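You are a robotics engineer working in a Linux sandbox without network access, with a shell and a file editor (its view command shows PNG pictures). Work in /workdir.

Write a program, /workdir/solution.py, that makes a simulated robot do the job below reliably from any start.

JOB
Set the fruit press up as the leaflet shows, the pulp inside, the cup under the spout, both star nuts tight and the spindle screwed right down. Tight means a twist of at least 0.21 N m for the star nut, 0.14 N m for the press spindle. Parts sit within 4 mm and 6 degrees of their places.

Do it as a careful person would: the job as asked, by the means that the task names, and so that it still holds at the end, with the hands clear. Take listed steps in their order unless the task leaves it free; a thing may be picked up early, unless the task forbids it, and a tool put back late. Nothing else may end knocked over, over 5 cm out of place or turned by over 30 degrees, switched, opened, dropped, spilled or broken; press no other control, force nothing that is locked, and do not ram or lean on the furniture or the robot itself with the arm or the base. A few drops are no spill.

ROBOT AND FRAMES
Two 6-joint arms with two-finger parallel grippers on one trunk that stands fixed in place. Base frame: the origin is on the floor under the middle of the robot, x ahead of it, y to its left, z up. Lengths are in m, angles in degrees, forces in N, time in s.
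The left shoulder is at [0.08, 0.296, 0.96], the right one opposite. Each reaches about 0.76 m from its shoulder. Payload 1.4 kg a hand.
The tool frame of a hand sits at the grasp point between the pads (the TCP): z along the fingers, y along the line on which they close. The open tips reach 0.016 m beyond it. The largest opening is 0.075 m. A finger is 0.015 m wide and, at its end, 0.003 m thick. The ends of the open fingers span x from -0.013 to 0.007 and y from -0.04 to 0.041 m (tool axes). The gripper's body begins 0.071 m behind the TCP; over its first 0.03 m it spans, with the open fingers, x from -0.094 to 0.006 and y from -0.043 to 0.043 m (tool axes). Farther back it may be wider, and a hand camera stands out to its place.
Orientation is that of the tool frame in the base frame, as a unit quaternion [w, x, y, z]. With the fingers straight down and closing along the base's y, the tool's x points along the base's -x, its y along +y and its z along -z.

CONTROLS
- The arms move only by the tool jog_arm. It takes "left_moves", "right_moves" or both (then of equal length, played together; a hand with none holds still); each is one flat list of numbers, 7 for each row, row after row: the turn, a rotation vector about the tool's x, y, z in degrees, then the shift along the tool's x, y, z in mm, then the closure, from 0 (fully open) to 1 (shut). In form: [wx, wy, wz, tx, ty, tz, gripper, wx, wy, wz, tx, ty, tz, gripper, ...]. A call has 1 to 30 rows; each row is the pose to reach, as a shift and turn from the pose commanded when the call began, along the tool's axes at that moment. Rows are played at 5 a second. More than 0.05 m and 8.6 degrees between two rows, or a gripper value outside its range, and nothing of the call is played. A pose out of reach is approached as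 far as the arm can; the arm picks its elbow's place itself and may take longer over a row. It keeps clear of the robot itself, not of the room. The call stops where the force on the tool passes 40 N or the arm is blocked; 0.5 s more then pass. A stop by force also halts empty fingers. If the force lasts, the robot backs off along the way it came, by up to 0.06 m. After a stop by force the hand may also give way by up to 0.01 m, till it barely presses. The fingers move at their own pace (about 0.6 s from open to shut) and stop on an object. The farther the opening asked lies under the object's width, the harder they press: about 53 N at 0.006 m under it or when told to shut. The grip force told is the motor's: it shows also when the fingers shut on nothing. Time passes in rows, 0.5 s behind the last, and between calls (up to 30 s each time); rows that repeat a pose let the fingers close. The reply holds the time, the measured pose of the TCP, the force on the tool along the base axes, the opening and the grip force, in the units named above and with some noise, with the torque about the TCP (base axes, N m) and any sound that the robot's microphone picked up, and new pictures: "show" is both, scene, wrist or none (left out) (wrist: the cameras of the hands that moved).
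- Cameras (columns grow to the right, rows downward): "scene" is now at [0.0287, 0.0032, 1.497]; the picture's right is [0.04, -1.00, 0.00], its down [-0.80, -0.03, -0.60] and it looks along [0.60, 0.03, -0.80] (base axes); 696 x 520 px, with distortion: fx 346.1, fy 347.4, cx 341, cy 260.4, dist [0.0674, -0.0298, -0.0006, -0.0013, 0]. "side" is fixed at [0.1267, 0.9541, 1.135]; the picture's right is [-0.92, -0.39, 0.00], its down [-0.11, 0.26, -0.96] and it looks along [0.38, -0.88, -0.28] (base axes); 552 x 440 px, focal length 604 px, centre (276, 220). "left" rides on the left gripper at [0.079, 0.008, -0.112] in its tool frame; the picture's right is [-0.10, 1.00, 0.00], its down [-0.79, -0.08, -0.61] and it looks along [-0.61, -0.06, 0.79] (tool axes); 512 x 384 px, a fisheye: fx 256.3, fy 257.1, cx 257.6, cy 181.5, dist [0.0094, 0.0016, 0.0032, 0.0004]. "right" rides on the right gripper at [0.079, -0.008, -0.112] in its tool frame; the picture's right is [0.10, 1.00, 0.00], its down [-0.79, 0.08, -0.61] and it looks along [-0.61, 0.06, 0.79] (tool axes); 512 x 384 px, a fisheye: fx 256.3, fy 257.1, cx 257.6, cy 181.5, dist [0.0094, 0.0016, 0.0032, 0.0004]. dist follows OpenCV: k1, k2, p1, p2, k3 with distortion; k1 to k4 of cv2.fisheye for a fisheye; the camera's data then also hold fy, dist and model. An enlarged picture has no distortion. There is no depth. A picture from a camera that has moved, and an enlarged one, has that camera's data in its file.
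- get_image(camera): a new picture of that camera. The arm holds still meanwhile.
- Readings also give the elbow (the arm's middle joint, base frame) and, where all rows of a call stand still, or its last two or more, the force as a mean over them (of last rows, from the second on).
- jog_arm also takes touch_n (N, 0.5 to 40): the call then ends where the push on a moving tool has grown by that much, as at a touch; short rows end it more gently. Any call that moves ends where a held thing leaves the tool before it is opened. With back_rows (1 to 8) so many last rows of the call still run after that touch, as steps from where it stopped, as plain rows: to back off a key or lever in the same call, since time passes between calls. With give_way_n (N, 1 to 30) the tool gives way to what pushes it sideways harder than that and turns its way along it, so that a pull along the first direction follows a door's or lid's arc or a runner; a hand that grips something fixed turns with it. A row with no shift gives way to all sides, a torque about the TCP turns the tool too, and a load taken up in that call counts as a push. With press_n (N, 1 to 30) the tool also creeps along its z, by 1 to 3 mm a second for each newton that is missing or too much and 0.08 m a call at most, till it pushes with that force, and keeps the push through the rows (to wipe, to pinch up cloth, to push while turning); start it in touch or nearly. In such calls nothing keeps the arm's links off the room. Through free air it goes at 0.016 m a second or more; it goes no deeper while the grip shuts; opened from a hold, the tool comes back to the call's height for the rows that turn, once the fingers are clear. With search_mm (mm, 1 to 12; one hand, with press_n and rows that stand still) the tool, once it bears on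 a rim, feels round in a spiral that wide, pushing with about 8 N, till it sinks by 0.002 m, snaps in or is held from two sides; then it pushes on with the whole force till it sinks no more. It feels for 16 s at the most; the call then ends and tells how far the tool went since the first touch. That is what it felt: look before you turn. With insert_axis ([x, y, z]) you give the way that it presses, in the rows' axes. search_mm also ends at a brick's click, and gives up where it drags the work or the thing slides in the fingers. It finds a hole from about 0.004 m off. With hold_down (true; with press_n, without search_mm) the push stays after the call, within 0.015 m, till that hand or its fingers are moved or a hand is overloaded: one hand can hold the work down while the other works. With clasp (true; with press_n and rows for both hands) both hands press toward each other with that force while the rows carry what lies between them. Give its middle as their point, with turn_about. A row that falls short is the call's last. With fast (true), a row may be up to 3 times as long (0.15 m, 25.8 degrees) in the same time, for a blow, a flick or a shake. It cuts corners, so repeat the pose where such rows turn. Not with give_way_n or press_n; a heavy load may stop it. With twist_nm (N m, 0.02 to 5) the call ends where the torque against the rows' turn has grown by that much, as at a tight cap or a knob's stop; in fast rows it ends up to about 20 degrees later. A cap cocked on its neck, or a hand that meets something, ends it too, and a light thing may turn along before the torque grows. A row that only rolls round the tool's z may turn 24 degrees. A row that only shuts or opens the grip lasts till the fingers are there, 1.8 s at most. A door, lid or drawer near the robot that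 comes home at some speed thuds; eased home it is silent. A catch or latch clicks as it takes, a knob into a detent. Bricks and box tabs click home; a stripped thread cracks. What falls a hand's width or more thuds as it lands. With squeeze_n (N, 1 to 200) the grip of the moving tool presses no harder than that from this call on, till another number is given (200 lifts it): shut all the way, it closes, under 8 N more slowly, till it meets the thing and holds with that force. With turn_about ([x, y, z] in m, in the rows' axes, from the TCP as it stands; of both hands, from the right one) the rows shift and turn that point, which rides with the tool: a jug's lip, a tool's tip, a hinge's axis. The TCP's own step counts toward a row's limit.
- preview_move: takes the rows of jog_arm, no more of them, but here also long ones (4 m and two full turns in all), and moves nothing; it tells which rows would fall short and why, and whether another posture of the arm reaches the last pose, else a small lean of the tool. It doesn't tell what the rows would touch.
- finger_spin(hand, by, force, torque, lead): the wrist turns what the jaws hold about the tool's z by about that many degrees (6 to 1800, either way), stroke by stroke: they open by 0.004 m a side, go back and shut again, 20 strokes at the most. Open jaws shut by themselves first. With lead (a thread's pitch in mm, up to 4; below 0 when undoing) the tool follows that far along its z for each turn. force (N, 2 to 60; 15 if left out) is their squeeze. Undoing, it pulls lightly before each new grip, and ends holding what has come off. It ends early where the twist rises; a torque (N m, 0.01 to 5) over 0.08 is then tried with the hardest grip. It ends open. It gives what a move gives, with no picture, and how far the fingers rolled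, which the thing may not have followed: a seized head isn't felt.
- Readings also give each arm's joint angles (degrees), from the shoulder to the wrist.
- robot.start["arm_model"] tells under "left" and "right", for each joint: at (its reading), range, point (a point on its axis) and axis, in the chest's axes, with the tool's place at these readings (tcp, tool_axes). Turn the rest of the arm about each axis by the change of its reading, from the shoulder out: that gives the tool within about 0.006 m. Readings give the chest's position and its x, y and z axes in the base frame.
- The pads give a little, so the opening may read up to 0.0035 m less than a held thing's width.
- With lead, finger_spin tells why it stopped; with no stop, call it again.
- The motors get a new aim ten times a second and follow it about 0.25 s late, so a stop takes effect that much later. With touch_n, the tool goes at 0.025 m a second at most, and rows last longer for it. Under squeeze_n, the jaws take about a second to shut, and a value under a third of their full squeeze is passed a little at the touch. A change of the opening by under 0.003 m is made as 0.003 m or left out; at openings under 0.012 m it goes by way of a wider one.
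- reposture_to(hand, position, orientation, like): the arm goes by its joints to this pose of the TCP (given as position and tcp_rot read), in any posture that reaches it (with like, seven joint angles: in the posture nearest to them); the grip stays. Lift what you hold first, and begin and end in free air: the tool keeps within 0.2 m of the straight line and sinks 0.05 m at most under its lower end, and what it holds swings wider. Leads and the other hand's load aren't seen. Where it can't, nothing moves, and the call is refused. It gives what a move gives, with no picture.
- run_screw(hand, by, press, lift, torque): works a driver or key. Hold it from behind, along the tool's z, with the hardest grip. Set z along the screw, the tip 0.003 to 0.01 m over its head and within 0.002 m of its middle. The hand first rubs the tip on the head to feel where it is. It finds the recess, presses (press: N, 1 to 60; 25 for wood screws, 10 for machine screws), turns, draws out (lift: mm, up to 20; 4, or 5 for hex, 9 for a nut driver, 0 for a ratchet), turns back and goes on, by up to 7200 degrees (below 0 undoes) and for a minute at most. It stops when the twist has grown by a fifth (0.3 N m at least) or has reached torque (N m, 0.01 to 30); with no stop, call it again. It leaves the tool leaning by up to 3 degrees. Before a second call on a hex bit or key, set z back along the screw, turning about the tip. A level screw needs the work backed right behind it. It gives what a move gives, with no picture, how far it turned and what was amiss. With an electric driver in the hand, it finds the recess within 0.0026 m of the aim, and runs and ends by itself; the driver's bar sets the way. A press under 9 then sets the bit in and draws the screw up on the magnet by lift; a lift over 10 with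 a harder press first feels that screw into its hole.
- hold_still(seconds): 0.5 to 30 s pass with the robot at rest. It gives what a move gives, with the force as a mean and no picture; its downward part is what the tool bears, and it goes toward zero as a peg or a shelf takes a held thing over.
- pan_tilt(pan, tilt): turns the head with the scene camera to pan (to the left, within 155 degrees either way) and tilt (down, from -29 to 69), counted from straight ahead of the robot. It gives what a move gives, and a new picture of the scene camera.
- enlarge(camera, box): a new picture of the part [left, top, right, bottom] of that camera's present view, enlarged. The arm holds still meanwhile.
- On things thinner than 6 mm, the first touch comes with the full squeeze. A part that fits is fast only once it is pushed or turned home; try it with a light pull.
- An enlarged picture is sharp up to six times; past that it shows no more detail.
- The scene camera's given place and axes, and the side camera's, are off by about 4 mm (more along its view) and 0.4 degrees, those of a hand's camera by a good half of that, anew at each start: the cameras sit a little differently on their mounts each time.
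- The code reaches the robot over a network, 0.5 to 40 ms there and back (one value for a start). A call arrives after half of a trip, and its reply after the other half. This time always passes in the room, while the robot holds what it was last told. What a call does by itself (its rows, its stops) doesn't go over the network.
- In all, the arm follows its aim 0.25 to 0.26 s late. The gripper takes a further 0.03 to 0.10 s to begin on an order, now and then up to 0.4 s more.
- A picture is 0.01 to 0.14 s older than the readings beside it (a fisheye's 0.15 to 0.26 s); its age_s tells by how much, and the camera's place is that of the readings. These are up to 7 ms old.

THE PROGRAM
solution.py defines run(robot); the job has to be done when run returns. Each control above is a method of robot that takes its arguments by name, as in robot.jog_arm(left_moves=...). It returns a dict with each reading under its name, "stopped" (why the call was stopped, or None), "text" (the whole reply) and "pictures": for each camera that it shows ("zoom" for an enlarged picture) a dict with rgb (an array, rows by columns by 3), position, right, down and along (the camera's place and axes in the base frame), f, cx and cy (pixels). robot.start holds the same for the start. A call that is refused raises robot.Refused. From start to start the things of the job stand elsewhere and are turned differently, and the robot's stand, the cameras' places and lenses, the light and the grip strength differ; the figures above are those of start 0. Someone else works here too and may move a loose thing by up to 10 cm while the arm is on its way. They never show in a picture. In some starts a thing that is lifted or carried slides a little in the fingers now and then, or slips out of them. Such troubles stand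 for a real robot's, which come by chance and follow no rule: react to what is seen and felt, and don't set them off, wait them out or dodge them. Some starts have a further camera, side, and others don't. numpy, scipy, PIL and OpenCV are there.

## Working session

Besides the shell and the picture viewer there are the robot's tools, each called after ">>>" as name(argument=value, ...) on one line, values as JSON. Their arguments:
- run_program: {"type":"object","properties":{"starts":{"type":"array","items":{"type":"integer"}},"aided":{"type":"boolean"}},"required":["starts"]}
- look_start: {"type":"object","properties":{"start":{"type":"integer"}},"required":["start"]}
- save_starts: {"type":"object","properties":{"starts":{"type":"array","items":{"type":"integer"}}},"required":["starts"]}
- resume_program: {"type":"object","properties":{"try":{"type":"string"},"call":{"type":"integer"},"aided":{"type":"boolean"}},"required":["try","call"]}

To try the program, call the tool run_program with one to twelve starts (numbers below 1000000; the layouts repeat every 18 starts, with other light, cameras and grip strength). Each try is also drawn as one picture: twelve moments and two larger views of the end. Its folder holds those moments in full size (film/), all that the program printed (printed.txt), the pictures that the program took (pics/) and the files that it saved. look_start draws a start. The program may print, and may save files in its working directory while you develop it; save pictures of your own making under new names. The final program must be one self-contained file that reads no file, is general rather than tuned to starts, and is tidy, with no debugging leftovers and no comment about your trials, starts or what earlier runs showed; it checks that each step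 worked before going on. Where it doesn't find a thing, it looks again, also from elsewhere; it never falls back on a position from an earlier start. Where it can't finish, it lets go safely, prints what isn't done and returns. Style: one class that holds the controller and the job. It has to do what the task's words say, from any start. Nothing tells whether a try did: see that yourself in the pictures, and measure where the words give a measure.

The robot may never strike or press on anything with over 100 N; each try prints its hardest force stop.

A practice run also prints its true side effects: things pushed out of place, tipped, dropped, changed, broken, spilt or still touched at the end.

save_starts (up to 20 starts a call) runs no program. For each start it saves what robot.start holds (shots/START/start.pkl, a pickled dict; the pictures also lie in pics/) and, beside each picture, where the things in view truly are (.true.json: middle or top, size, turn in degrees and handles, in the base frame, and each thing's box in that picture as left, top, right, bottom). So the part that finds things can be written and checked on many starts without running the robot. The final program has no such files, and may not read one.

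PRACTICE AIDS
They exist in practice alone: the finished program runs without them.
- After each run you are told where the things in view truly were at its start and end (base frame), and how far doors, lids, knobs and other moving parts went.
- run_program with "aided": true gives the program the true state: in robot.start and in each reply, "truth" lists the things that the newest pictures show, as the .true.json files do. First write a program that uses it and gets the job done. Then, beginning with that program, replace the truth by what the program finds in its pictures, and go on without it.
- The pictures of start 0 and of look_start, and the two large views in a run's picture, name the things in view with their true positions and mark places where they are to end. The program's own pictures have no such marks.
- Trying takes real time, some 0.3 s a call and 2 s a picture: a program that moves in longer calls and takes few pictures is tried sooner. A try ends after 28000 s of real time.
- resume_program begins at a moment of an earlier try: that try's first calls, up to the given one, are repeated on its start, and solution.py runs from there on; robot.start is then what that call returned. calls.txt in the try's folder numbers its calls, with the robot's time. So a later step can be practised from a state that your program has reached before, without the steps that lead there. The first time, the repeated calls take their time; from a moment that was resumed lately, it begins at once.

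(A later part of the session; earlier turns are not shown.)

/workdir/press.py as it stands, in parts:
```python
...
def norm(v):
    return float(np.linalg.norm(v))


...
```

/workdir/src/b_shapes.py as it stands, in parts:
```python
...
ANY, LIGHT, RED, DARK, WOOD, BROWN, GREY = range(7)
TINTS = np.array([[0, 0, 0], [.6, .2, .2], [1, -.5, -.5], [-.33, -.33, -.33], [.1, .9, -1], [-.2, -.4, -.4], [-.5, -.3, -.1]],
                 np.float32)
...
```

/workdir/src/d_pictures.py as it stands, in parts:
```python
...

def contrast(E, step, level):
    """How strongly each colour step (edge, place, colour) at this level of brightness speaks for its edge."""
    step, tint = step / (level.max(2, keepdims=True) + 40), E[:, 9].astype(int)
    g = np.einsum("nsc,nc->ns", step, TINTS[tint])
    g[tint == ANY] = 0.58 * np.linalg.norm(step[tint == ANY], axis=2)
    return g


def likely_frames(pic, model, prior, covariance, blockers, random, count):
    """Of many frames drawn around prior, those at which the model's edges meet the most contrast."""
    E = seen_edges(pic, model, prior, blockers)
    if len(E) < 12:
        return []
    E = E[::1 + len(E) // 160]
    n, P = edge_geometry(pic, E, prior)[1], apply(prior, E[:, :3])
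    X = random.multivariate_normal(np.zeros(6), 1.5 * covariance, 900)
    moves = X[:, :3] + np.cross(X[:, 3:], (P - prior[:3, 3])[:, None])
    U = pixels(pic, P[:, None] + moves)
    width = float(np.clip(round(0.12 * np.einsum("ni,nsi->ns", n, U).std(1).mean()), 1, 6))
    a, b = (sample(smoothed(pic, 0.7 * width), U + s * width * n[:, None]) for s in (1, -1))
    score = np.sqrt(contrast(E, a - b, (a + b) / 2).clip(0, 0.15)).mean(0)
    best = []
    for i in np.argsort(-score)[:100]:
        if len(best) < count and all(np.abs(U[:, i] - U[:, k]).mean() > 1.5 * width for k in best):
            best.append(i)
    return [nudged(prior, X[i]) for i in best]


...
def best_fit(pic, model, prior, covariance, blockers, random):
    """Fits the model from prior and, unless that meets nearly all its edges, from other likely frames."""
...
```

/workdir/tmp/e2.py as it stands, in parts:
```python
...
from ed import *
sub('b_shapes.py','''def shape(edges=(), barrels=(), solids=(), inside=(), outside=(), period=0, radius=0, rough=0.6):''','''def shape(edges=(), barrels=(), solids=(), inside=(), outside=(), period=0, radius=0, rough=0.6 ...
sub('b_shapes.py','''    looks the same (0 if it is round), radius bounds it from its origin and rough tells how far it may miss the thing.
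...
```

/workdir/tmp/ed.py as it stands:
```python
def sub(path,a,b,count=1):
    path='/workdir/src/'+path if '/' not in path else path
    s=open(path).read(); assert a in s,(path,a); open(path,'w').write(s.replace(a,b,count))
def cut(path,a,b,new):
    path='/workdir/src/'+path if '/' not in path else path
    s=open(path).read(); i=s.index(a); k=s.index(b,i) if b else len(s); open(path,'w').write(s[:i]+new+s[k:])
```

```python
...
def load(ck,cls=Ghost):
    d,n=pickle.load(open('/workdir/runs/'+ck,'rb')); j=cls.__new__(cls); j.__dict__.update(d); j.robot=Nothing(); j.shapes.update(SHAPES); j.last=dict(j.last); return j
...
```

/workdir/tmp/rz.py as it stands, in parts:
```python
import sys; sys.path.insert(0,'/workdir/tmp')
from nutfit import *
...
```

```bash
cd /workdir; cp -r src old/src_022
cat > tmp/e3.py <<'EOF'
import sys; sys.path.insert(0,'/workdir/tmp')
from ed import *
# ---- pictures
cut('d_pictures.py','def contrast(E','def likely_frames','''def contrast(E, step, level):
    """How strongly each colour step (edge, place, colour) at this level of brightness speaks for its edge.

    Wood may be lit or in shade, so any step counts for it as far as it leads to a yellower colour.
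    """
    tint = E[:, 9].astype(int)[:, None]
    yellowing = (level[..., 2] * step[..., 1] - level[..., 1] * step[..., 2]) / (level[..., 1] + level[..., 2] + 30) ** 2
    step = step / (level.max(2, keepdims=True) + 40)
    size = 0.58 * np.linalg.norm(step, axis=2)
    return np.select([tint == ANY, tint == WOOD], [size, np.minimum(size, 10 * yellowing)], (step * TINTS[tint]).sum(2))


''')
sub('b_shapes.py','[.1, .9, -1], ','[0, 0, 0], ')
EOF
cat > tmp/stfit.py <<'EOF'
import sys; sys.path.insert(0,'/workdir/tmp')
from rz import *
for tag in ('stave','rack','plate','beam'):
    out=[]
    for f in sorted(glob.glob(f'/workdir/runs/022_start[1689]/fit/*_{tag}*.pkl')):
        pic,t,model,(prior,cov),T,bl=pickle.load(open(f,'rb')); T2,sh,_=best_fit(pic,model,prior,cov,bl,np.random.default_rng(0)); out.append((sh,norm(T2[:3,3]-T[:3,3])*1e3,f[18:]))
    sh=np.array([o[:2] for o in out]); print(tag,len(out),np.percentile(sh[:,0],[2,10,25,50,90]),'moved',np.percentile(sh[:,1],[50,90,100]),[(round(o[0],2),o[2]) for o in sorted(out)[:3]])
EOF
timeout 280 python3 tmp/stfit.py; python3 tmp/e3.py; ./build.sh; timeout 280 python3 tmp/stfit.py
```

```text
stave 111 [0.37 0.53 0.64 0.75 0.88] moved [ 0.    0.03 16.84] [(0.15, 'start9/fit/0151_stave4.pkl'), (0.37, 'start8/fit/0280_stave7.pkl'), (0.37, 'start8/fit/0107_stave4.pkl')]
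rack 36 [0.58 0.61 0.67 0.71 0.82] moved [0.   0.02 0.14] [(0.56, 'start9/fit/0230_rack.pkl'), (0.59, 'start8/fit/0213_rack.pkl'), (0.61, 'start8/fit/0193_rack.pkl')]
plate 12 [0.75 0.76 0.76 0.81 0.93] moved [0.   0.   0.01] [(0.75, 'start6/fit/0316_plate.pkl'), (0.76, 'start6/fit/0312_plate.pkl'), (0.76, 'start6/fit/0324_plate.pkl')]
beam 12 [0.62 0.64 0.67 0.76 0.86] moved [0.   0.01 0.01] [(0.62, 'start8/fit/0349_beam.pkl'), (0.64, 'start9/fit/0330_beam.pkl'), (0.66, 'start8/fit/0347_beam.pkl')]
stave 111 [0.49 0.57 0.71 0.8  0.95] moved [ 0.59  2.15 12.06] [(0.43, 'start6/fit/0191_stave8.pkl'), (0.48, 'start8/fit/0159_stave3.pkl'), (0.48, 'start8/fit/0184_stave0.pkl')]
rack 36 [0.56 0.62 0.65 0.7  0.84] moved [0.18 1.28 2.21] [(0.54, 'start6/fit/0078_rack.pkl'), (0.57, 'start9/fit/0230_rack.pkl'), (0.58, 'start6/fit/0125_rack.pkl')]
plate 12 [0.64 0.7  0.73 0.8  0.96] moved [0.3  0.83 1.39] [(0.62, 'start6/fit/0316_plate.pkl'), (0.69, 'start6/fit/0312_plate.pkl'), (0.73, 'start9/fit/0319_plate.pkl')]
beam 12 [0.57 0.59 0.63 0.76 0.8 ] moved [0.15 0.25 0.49] [(0.57, 'start8/fit/0349_beam.pkl'), (0.59, 'start9/fit/0332_beam.pkl'), (0.59, 'start8/fit/0347_beam.pkl')]
```

```bash
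cd /workdir; wc src/*.py press.py dev.py; cat build.sh; cat src/a_frames.py src/b_shapes.py src/b_z_arm.py
```

```text
   112    399   2732 src/a_frames.py
   158   1103   7141 src/b_shapes.py
   108    906   5421 src/b_z_arm.py
   178   1577  11335 src/c_parts.py
   249   1913  12890 src/d_pictures.py
   358   2329  19618 src/f_core.py
   151   1009   8834 src/g_see.py
   110    805   6712 src/h_plan.py
   138    728   6961 src/i_handle.py
    97    578   5134 src/j_screw.py
    95    420   4251 src/k_job.py
  1754  11767  91029 press.py
    94    371   6056 dev.py
  3602  23905 188114 total
#!/bin/bash
cd /workdir; cat src/[a-z]_*.py > press.py
"""Sets up the fruit press as its leaflet shows.

The parts are found by colour and measured by fitting their edges to the pictures. The press base serves as
the landmark on which both arms and all cameras are calibrated. Grips and paths are chosen for reach and clearance.
"""
import functools
import itertools
import math

import cv2
import numpy as np
from scipy.spatial.transform import Rotation

MM = 0.001
UP = np.array([0.0, 0.0, 1.0])


# ---------------------------------------------------------------- frames

def frame(p=(0, 0, 0), R=None):
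    T = np.eye(4)
    T[:3, 3] = p
    if R is not None:
        T[:3, :3] = R
    return T


def rot(w):
    return cv2.Rodrigues(np.asarray(w, float))[0]


def rotvec(R):
    return Rotation.from_matrix(R[:3, :3]).as_rotvec()


def turns(axis, a):
    """Rotations by the angles a (radians) about one of the three axes."""
    R = np.zeros(np.shape(a) + (3, 3))
    i, j = (axis + 1) % 3, (axis + 2) % 3
    R[..., axis, axis] = 1
    R[..., i, i] = R[..., j, j] = np.cos(a)
    R[..., j, i] = np.sin(a)
    R[..., i, j] = -np.sin(a)
    return R


def spun(axis, deg):
    return frame(R=turns(axis, math.radians(deg)))


def flat(x, y, z, yaw=0.0):
    return frame((x, y, z)) @ spun(2, yaw)


def shift(x=0.0, y=0.0, z=0.0):
    """A frame shifted by so many millimetres."""
    return frame(np.array([x, y, z]) * MM)


def raised(T, mm):
    return shift(z=mm) @ T


def inv(T):
    return frame(-T[:3, :3].T @ T[:3, 3], T[:3, :3].T)


def apply(T, P):
    return np.asarray(P, float) @ T[:3, :3].T + T[:3, 3]


def nudged(T, x):
    """T shifted by x[:3] and turned about its own origin by x[3:], both in the outer axes."""
    return frame(T[:3, 3] + x[:3], rot(x[3:]) @ T[:3, :3])


def gap_to(A, B):
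    """The nudge that takes A to B."""
    return np.r_[B[:3, 3] - A[:3, 3], rotvec(B[:3, :3] @ A[:3, :3].T)]


def unit(v):
    v = np.asarray(v, float)
    return v / np.maximum(np.linalg.norm(v, axis=-1, keepdims=True), 1e-12)


def norm(v):
    return float(np.linalg.norm(v))


def heading(v):
    return math.degrees(math.atan2(v[1], v[0]))


def wrap(deg, period=360.0):
    return (deg + period / 2) % period - period / 2


def lean(T):
    return math.degrees(math.acos(min(1.0, max(-1.0, T[2, 2]))))


def spread(mm, deg):
    """A nudge from one value or three for the shift and for the turn."""
    return np.r_[np.ones(3) * mm * MM, np.radians(np.ones(3) * deg)]


def doubt(mm, deg, T=np.eye(4), lever=(0, 0, 0)):
    """The covariance of a nudge, from standard deviations along the axes of T, for a frame that lies lever from the pivot."""
    A = np.kron(np.eye(2), T[:3, :3]) * spread(mm, deg)
    A[:3] += np.cross(A[3:].T, lever).T
    return A @ A.T


# ---------------------------------------------------------------- shapes (drawn in mm)

ANY, LIGHT, RED, DARK, WOOD, BROWN, GREY = range(7)
TINTS = np.array([[0, 0, 0], [.6, .2, .2], [1, -.5, -.5], [-.33, -.33, -.33], [0, 0, 0], [-.2, -.4, -.4], [-.5, -.3, -.1]],
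                 np.float32)
# How far a colour seen (column) stands for the colour expected (row).
LIKENESS = np.eye(7)
LIKENESS[BROWN, [WOOD, DARK]], LIKENESS[WOOD, BROWN], LIKENESS[DARK, GREY], LIKENESS[GREY, DARK] = 0.6, 0.5, 0.3, 0.3


def edge_rows(P, tangent, side, tint, faces=None):
    """Edge samples: place, tangent, the side with more of the tint, the tint, and two face normals.

    An edge with face normals counts only where it is an outline, with just one of the two faces in view.
    """
    columns = (np.asarray(P) * MM, tangent, side, [tint]) + (faces or (np.zeros(3), np.zeros(3)))
    return np.hstack([np.broadcast_to(c, (len(P), np.shape(c)[-1])) for c in columns])


def line(a, b, side, tint, faces=None, step=4.0):
    a, b = np.array(a, float), np.array(b, float)
    n = max(2, round(norm(b - a) / step))
    return edge_rows(a + (b - a) * ((np.arange(n) + 0.5) / n)[:, None], unit(b - a), unit(side), tint, faces)


def sides(corners, z):
    """Ends and outward normal of each side of a level polygon whose corners run anticlockwise."""
    C = np.c_[np.array(corners, float), np.full(len(corners), z)]
    return [(a, b, np.cross(unit(b - a), UP)) for a, b in zip(C, np.roll(C, -1, 0))]


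def outline(corners, z, tint, inward=1, trim=1.5):
    return np.vstack([line(a + trim * unit(b - a), b - trim * unit(b - a), -inward * n, tint) for a, b, n in sides(corners, z)])


def slab(corners, z0, z1, tint, trim=1.5, step=4.0):
    """The outline edges of an upright prism."""
    out = []
    for z, cap in ((z0, -UP), (z1, UP)):
        out += [line(a + trim * unit(b - a), b - trim * unit(b - a), -n - cap, tint, (n, cap), step) for a, b, n in sides(corners, z)]
    walls = sides(corners, z0)
    if z1 - z0 > 4 * trim:
        out += [line(b + trim * UP, b + (z1 - z0 - trim) * UP, -n - m, tint, (n, m), step)
                for (_, b, n), (_, _, m) in zip(walls, walls[1:] + walls[:1])]
    return np.vstack(out)


def around(r, z, at=(0, 0), n=12):
    a = np.arange(n) * 2 * math.pi / n
    return np.c_[at[0] + r * np.cos(a), at[1] + r * np.sin(a), np.full(n, z)]


def circle(r, z, tint, side=(-1, 0), at=(0, 0), cap=0):
    """A level circle; side is (outward, upward). With cap it is a cylinder's upper (1) or lower (-1) outline."""
    n = int(np.clip(1.6 * r, 24, 90))
    out = around(1, 0, n=n)
    if cap:
        return edge_rows(around(r, z, at, n), np.cross(UP, out), -out - cap * UP, tint, (out, cap * UP))
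    return edge_rows(around(r, z, at, n), np.cross(UP, out), out * side[0] + UP * side[1], tint)


def oblong(x0, x1, y0, y1):
    return [(x0, y0), (x1, y0), (x1, y1), (x0, y1)]


def decagon(apothem):
    return around(apothem / math.cos(math.pi / 10), 0, n=10)[:, :2]


def points(xs, ys, zs):
    return np.array(list(itertools.product(xs, ys, zs)), float)


def tube(r, z0, z1, bore=0.0, at=(0, 0)):
    return "tube", np.array([at[0], at[1], bore, r, z0, z1]) * MM


def prism(corners, z0, z1):
    walls = [np.r_[n, n @ a * MM] for a, _, n in sides(corners, 0)]
    return "hull", np.vstack(walls + [[0, 0, 1, z1 * MM], [0, 0, -1, -z0 * MM]])


def shape(edges=(), barrels=(), solids=(), inside=(), outside=(), period=0, radius=0, rough=0.6, phases=(0,)):
    """A thing's model.

    barrels are upright cylinders (x, y, r, z0, z1, tint), whose outlines depend on the view; inside lists
    (colour, points) that the thing covers and outside points just clear of it; period is the turn after which it
    is the same to hold (0 if it is round), radius bounds it from its origin, rough tells how far it may miss the
    thing, and phases are the turns at which a fit has to begin if it is round but for its lobes.
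    """
    return {"edges": np.vstack([np.zeros((0, 16)), *edges]), "barrels": list(barrels), "solids": list(solids),
            "inside": [(c, np.vstack(P) * MM) for c, *P in inside], "outside": np.vstack([np.zeros((0, 3)), *outside]) * MM,
            "period": period, "radius": radius * MM, "rough": rough * MM, "phases": phases}


def joined(model, parts):
    """The model with the edges and solids of parts (model, frame) that sit level on it."""
    edges, solids = [model["edges"]], list(model["solids"])
    for part, T in parts:
        E = part["edges"].copy()
        for first in (0, 3, 6, 10, 13):
            E[:, first:first + 3] = E[:, first:first + 3] @ T[:3, :3].T + T[:3, 3] * (first == 0)
        edges.append(E)
        for kind, s in part["solids"]:
            if kind == "hull":
                solids.append((kind, np.c_[s[:, :3] @ T[:3, :3].T, s[:, 3] + s[:, :3] @ T[:3, :3].T @ T[:3, 3]]))
            else:
                solids.append((kind, np.r_[apply(T, [*s[:2], 0])[:2], s[2:4], s[4:] + T[2, 3]]))
    return dict(model, edges=np.vstack(edges), solids=solids)


def edges_from(model, eye):
    out = [model["edges"]]
    for x, y, r, z0, z1, tint in model["barrels"]:
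        d = eye[:2] / MM - (x, y)
        half = math.degrees(math.acos(min(1.0, r / max(norm(d), 1e-6))))
        for s in (1, -1):
            e = spun(2, heading(d) + s * half)[:3, 0]
            out.append(line(e * r + [x, y, z0], e * r + [x, y, z1], -e, tint, step=3))
    return np.vstack(out)


def hidden(solids, P, eye, skin=0.4 * MM):
    """Which of the points P lie behind one of the solids, each shrunk by skin, as seen from eye."""
    D = eye - P
    out = np.zeros(len(P), bool)
    for kind, s in solids:
        if kind == "hull":
            rate = D @ s[:, :3].T
            t = (s[:, 3] - skin - P @ s[:, :3].T) / np.where(np.abs(rate) < 1e-9, 1e-9, rate)
            enter = np.where(rate <= -1e-9, t, 0).max(1).clip(0)
            out |= enter < np.where(rate > -1e-9, t, 1).min(1).clip(None, 1)
        else:
            dz = np.where(np.abs(D[:, 2]) < 1e-9, 1e-9, D[:, 2])
            ta, tb = (s[4] + skin - P[:, 2]) / dz, (s[5] - skin - P[:, 2]) / dz
            t0, t1 = np.minimum(ta, tb).clip(0), np.maximum(ta, tb).clip(None, 1)
            q, d = P[:, :2] - s[:2], D[:, :2]
            tm = np.clip(-(q * d).sum(1) / ((d * d).sum(1) + 1e-12), t0, np.maximum(t0, t1))
            r0, r1, rm = (np.hypot(*(q + d * t[:, None]).T) for t in (t0, t1, tm))
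            out |= (t0 < t1) & (rm < s[3] - skin) & (np.maximum(r0, r1) > s[2] + skin)
    return out


def distance(solids, P):
    """Distance from the points P to the nearest of the solids, negative inside."""
    out = np.full(len(P), np.inf)
    for kind, s in solids:
        if kind == "hull":
            d = (P @ s[:, :3].T - s[:, 3]).max(1)
        else:
            r = np.hypot(P[:, 0] - s[0], P[:, 1] - s[1])
            across = np.maximum(r - s[3], s[2] - r) if s[2] else r - s[3]
            along = np.maximum(s[4] - P[:, 2], P[:, 2] - s[5])
            d = np.hypot(across.clip(0), along.clip(0)) + np.maximum(across, along).clip(None, 0)
        out = np.minimum(out, d)
    return out


# ---------------------------------------------------------------- arm geometry

HANDS = ("left", "right")
SIDE = {"left": 1, "right": -1}
UPPER_ARM, FOREARM, WRIST = 0.264, math.hypot(0.245, 0.06), 0.074
FOREARM_KINK = math.atan2(0.06, 0.245)
TCP_FROM_WRIST = np.array([0.044, 0.0, 0.1663])
TOOL_AXES = np.array([[0.0, 0, 1], [0, 1, 0], [-1, 0, 0]])
JOINT_LOW = np.radians([-148, -88, 22, -88, -88, -118])
JOINT_HIGH = np.radians([148, 118, 175, 88, 88, 118])
JOINT_STIFFNESS = np.array([80.0, 80, 80, 10, 10, 10])
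JOINT_FRICTION = np.radians([0.28, 1.15, 0.95, 0.75, 0.75, 0.58])
JOINT_SCATTER = np.radians([0.08, 0.2, 0.25, 0.2, 0.13, 0.13])


def chain(shoulder, q):
    """Tool frames for joint angles q (..., 6), with a point on each joint's axis and its direction."""
    q = np.asarray(q, float)
    R1 = turns(2, q[..., 0])
    fore = q[..., 1] + q[..., 2] - math.pi / 2
    R4 = R1 @ turns(1, fore + q[..., 3])
    R5 = R4 @ turns(2, q[..., 4])
    p2 = shoulder + 0.02 * R1[..., 0]
    p3 = p2 + UPPER_ARM * (R1 @ turns(1, q[..., 1]))[..., 2]
    p4 = p3 + FOREARM * (R1 @ turns(1, fore - FOREARM_KINK))[..., 0]
    p5 = p4 + WRIST * R4[..., 0]
    T = np.zeros(q.shape[:-1] + (4, 4))
    T[..., :3, :3] = R5 @ turns(0, q[..., 5]) @ TOOL_AXES
    T[..., :3, 3] = p5 + T[..., :3, :3] @ TCP_FROM_WRIST
    T[..., 3, 3] = 1
    points = np.stack([p2 * 0 + shoulder, p2, p3, p4, p5, p5], -2)
    return T, points, np.stack([R1[..., 2], R1[..., 1], R1[..., 1], R1[..., 1], R4[..., 2], R5[..., 0]], -2)


def joints_for(shoulder, T):
    """Joint angles that bring the tool to the frames T (..., 4, 4); a frame out of reach straightens the elbow."""
    w = T[..., :3, 3] - T[..., :3, :3] @ TCP_FROM_WRIST - shoulder
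    q1 = np.arctan2(w[..., 1], w[..., 0])
    M = turns(2, -q1) @ T[..., :3, :3] @ TOOL_AXES.T
    pitch = np.arctan2(-M[..., 2, 0], M[..., 0, 0])
    r = np.hypot(w[..., 0], w[..., 1]) - 0.02 - WRIST * np.cos(pitch)
    z = w[..., 2] + WRIST * np.sin(pitch)
    bend = np.arccos(np.clip((r * r + z * z - UPPER_ARM ** 2 - FOREARM ** 2) / (2 * UPPER_ARM * FOREARM), -1, 1))
    q2 = np.arctan2(r, z) - np.arctan2(FOREARM * np.sin(bend), UPPER_ARM + FOREARM * np.cos(bend))
    q3 = bend + FOREARM_KINK
    q4 = (pitch - q2 - q3 + 1.5 * math.pi) % (2 * math.pi) - math.pi
    return np.stack([q1, q2, q3, q4, np.arcsin(M[..., 1, 0].clip(-1, 1)), np.arctan2(-M[..., 1, 2], M[..., 1, 1])], -1)


def joint_room(q):
    """Degrees left to the nearest joint limit."""
    return np.degrees(np.minimum(q - JOINT_LOW, JOINT_HIGH - q).min(-1))


def hand_frame(p, yaw, tilt=0.0):
    """The tool at p with level jaws, its fingers tilted from straight down toward the heading yaw."""
    return frame(p) @ spun(2, yaw) @ spun(1, 180 - tilt)


def jacobian(shoulder, q, point):
    """How a point that rides with the tool is nudged by each joint."""
    _, P, axes = chain(shoulder, q)
    return np.vstack([np.cross(axes, point - P).T, axes.T])


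# ---------------------------------------------------------------- the gripper (tool frame, mm)

FULL_OPENING = 75.0
# Along a finger: z, the x of its two edges, its thickness.
FINGER = np.array([[16, -8, 4, 3], [8, -13, 6, 5], [0, -17, 6, 7.5], [-20, -30, 6, 15], [-40, -46, 6, 23], [-58, -70, 6, 27], [-71, -94, 6, 27]])


@functools.lru_cache(maxsize=None)
def hand_spheres(side, opening):
    """Spheres (x, y, z, radius) in metres that cover the hand; those away from the fingertips include a margin."""
    out = []
    for z in (16, 12, 8, 4, 0, -5, -10, -16, -23, -31, -40, -49, -58, -66):
        x0, x1, thickness = (np.interp(-z, -FINGER[:, 0], FINGER[:, k]) for k in (1, 2, 3))
        r = min(thickness / 2, 7.0)
        for x in np.linspace(x0 + r, x1 - r, math.ceil((x1 - x0) / (1.2 * r + 2))):
            out += [(x, s * (opening / 2 + y), z, r + max(0, -z - 30) / 12) for s in (1, -1) for y in {r, thickness - r}]
    out += [(x, y, -81, 16) for x in np.linspace(-83, -5, 6) for y in np.linspace(-32, 32, 5)]
    out += [(-44, 0, z, 36) for z in (-115, -140, -165)] + [(-80, 0, -112, 20)]
    out += [(x, 8 * side, -122, 11) for x in range(0, 80, 12)] + [(86, 8 * side, -121, 19)]
    return np.array(out) * MM


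def hand_solids(opening):
    """The fingers and the gripper's body, as they hide things from a camera."""
    solids = [prism(oblong(-94, 6, -70, 70), -190, -62)]
    for s, (near, far) in itertools.product((1, -1), ((0, 2), (2, 4), (4, 6))):
        (z0, x0, _, t0), (z1, x1, _, t1) = FINGER[near], FINGER[far]
        back, outer = unit([z1 - z0, 0, x0 - x1]), unit([0, s * (z0 - z1), t1 - t0])
        planes = [[0, 0, 1, z0], [0, 0, -1, -z1], [1, 0, 0, 6], [0, -s, 0, -opening / 2], [*back, back @ [x0, 0, z0]],
                  [*outer, outer @ [0, s * (opening / 2 + t0), z0]]]
        solids.append(("hull", np.array(planes) * [1, 1, 1, MM]))
    return solids


def arm_spheres(shoulder, Q, spheres):
    """For each posture in Q the centres of the hand's spheres, the wrist's and the forearm's, and their radii."""
    T, P, axes = chain(shoulder, Q)
    links = [P[:, 4] + 0.07 * axes[:, 4], P[:, 4] + 0.035 * axes[:, 4], (P[:, 3] + P[:, 4]) / 2]
    links += [P[:, 3] + t * (P[:, 2] - P[:, 3]) for t in (0, 0.2, 0.4)]
    centres = np.einsum("qij,nj->qni", T[:, :3, :3], spheres[:, :3]) + T[:, None, :3, 3]
    return np.concatenate([centres, np.stack(links, 1)], 1), np.r_[spheres[:, 3], np.full(len(links), 0.05)]
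```

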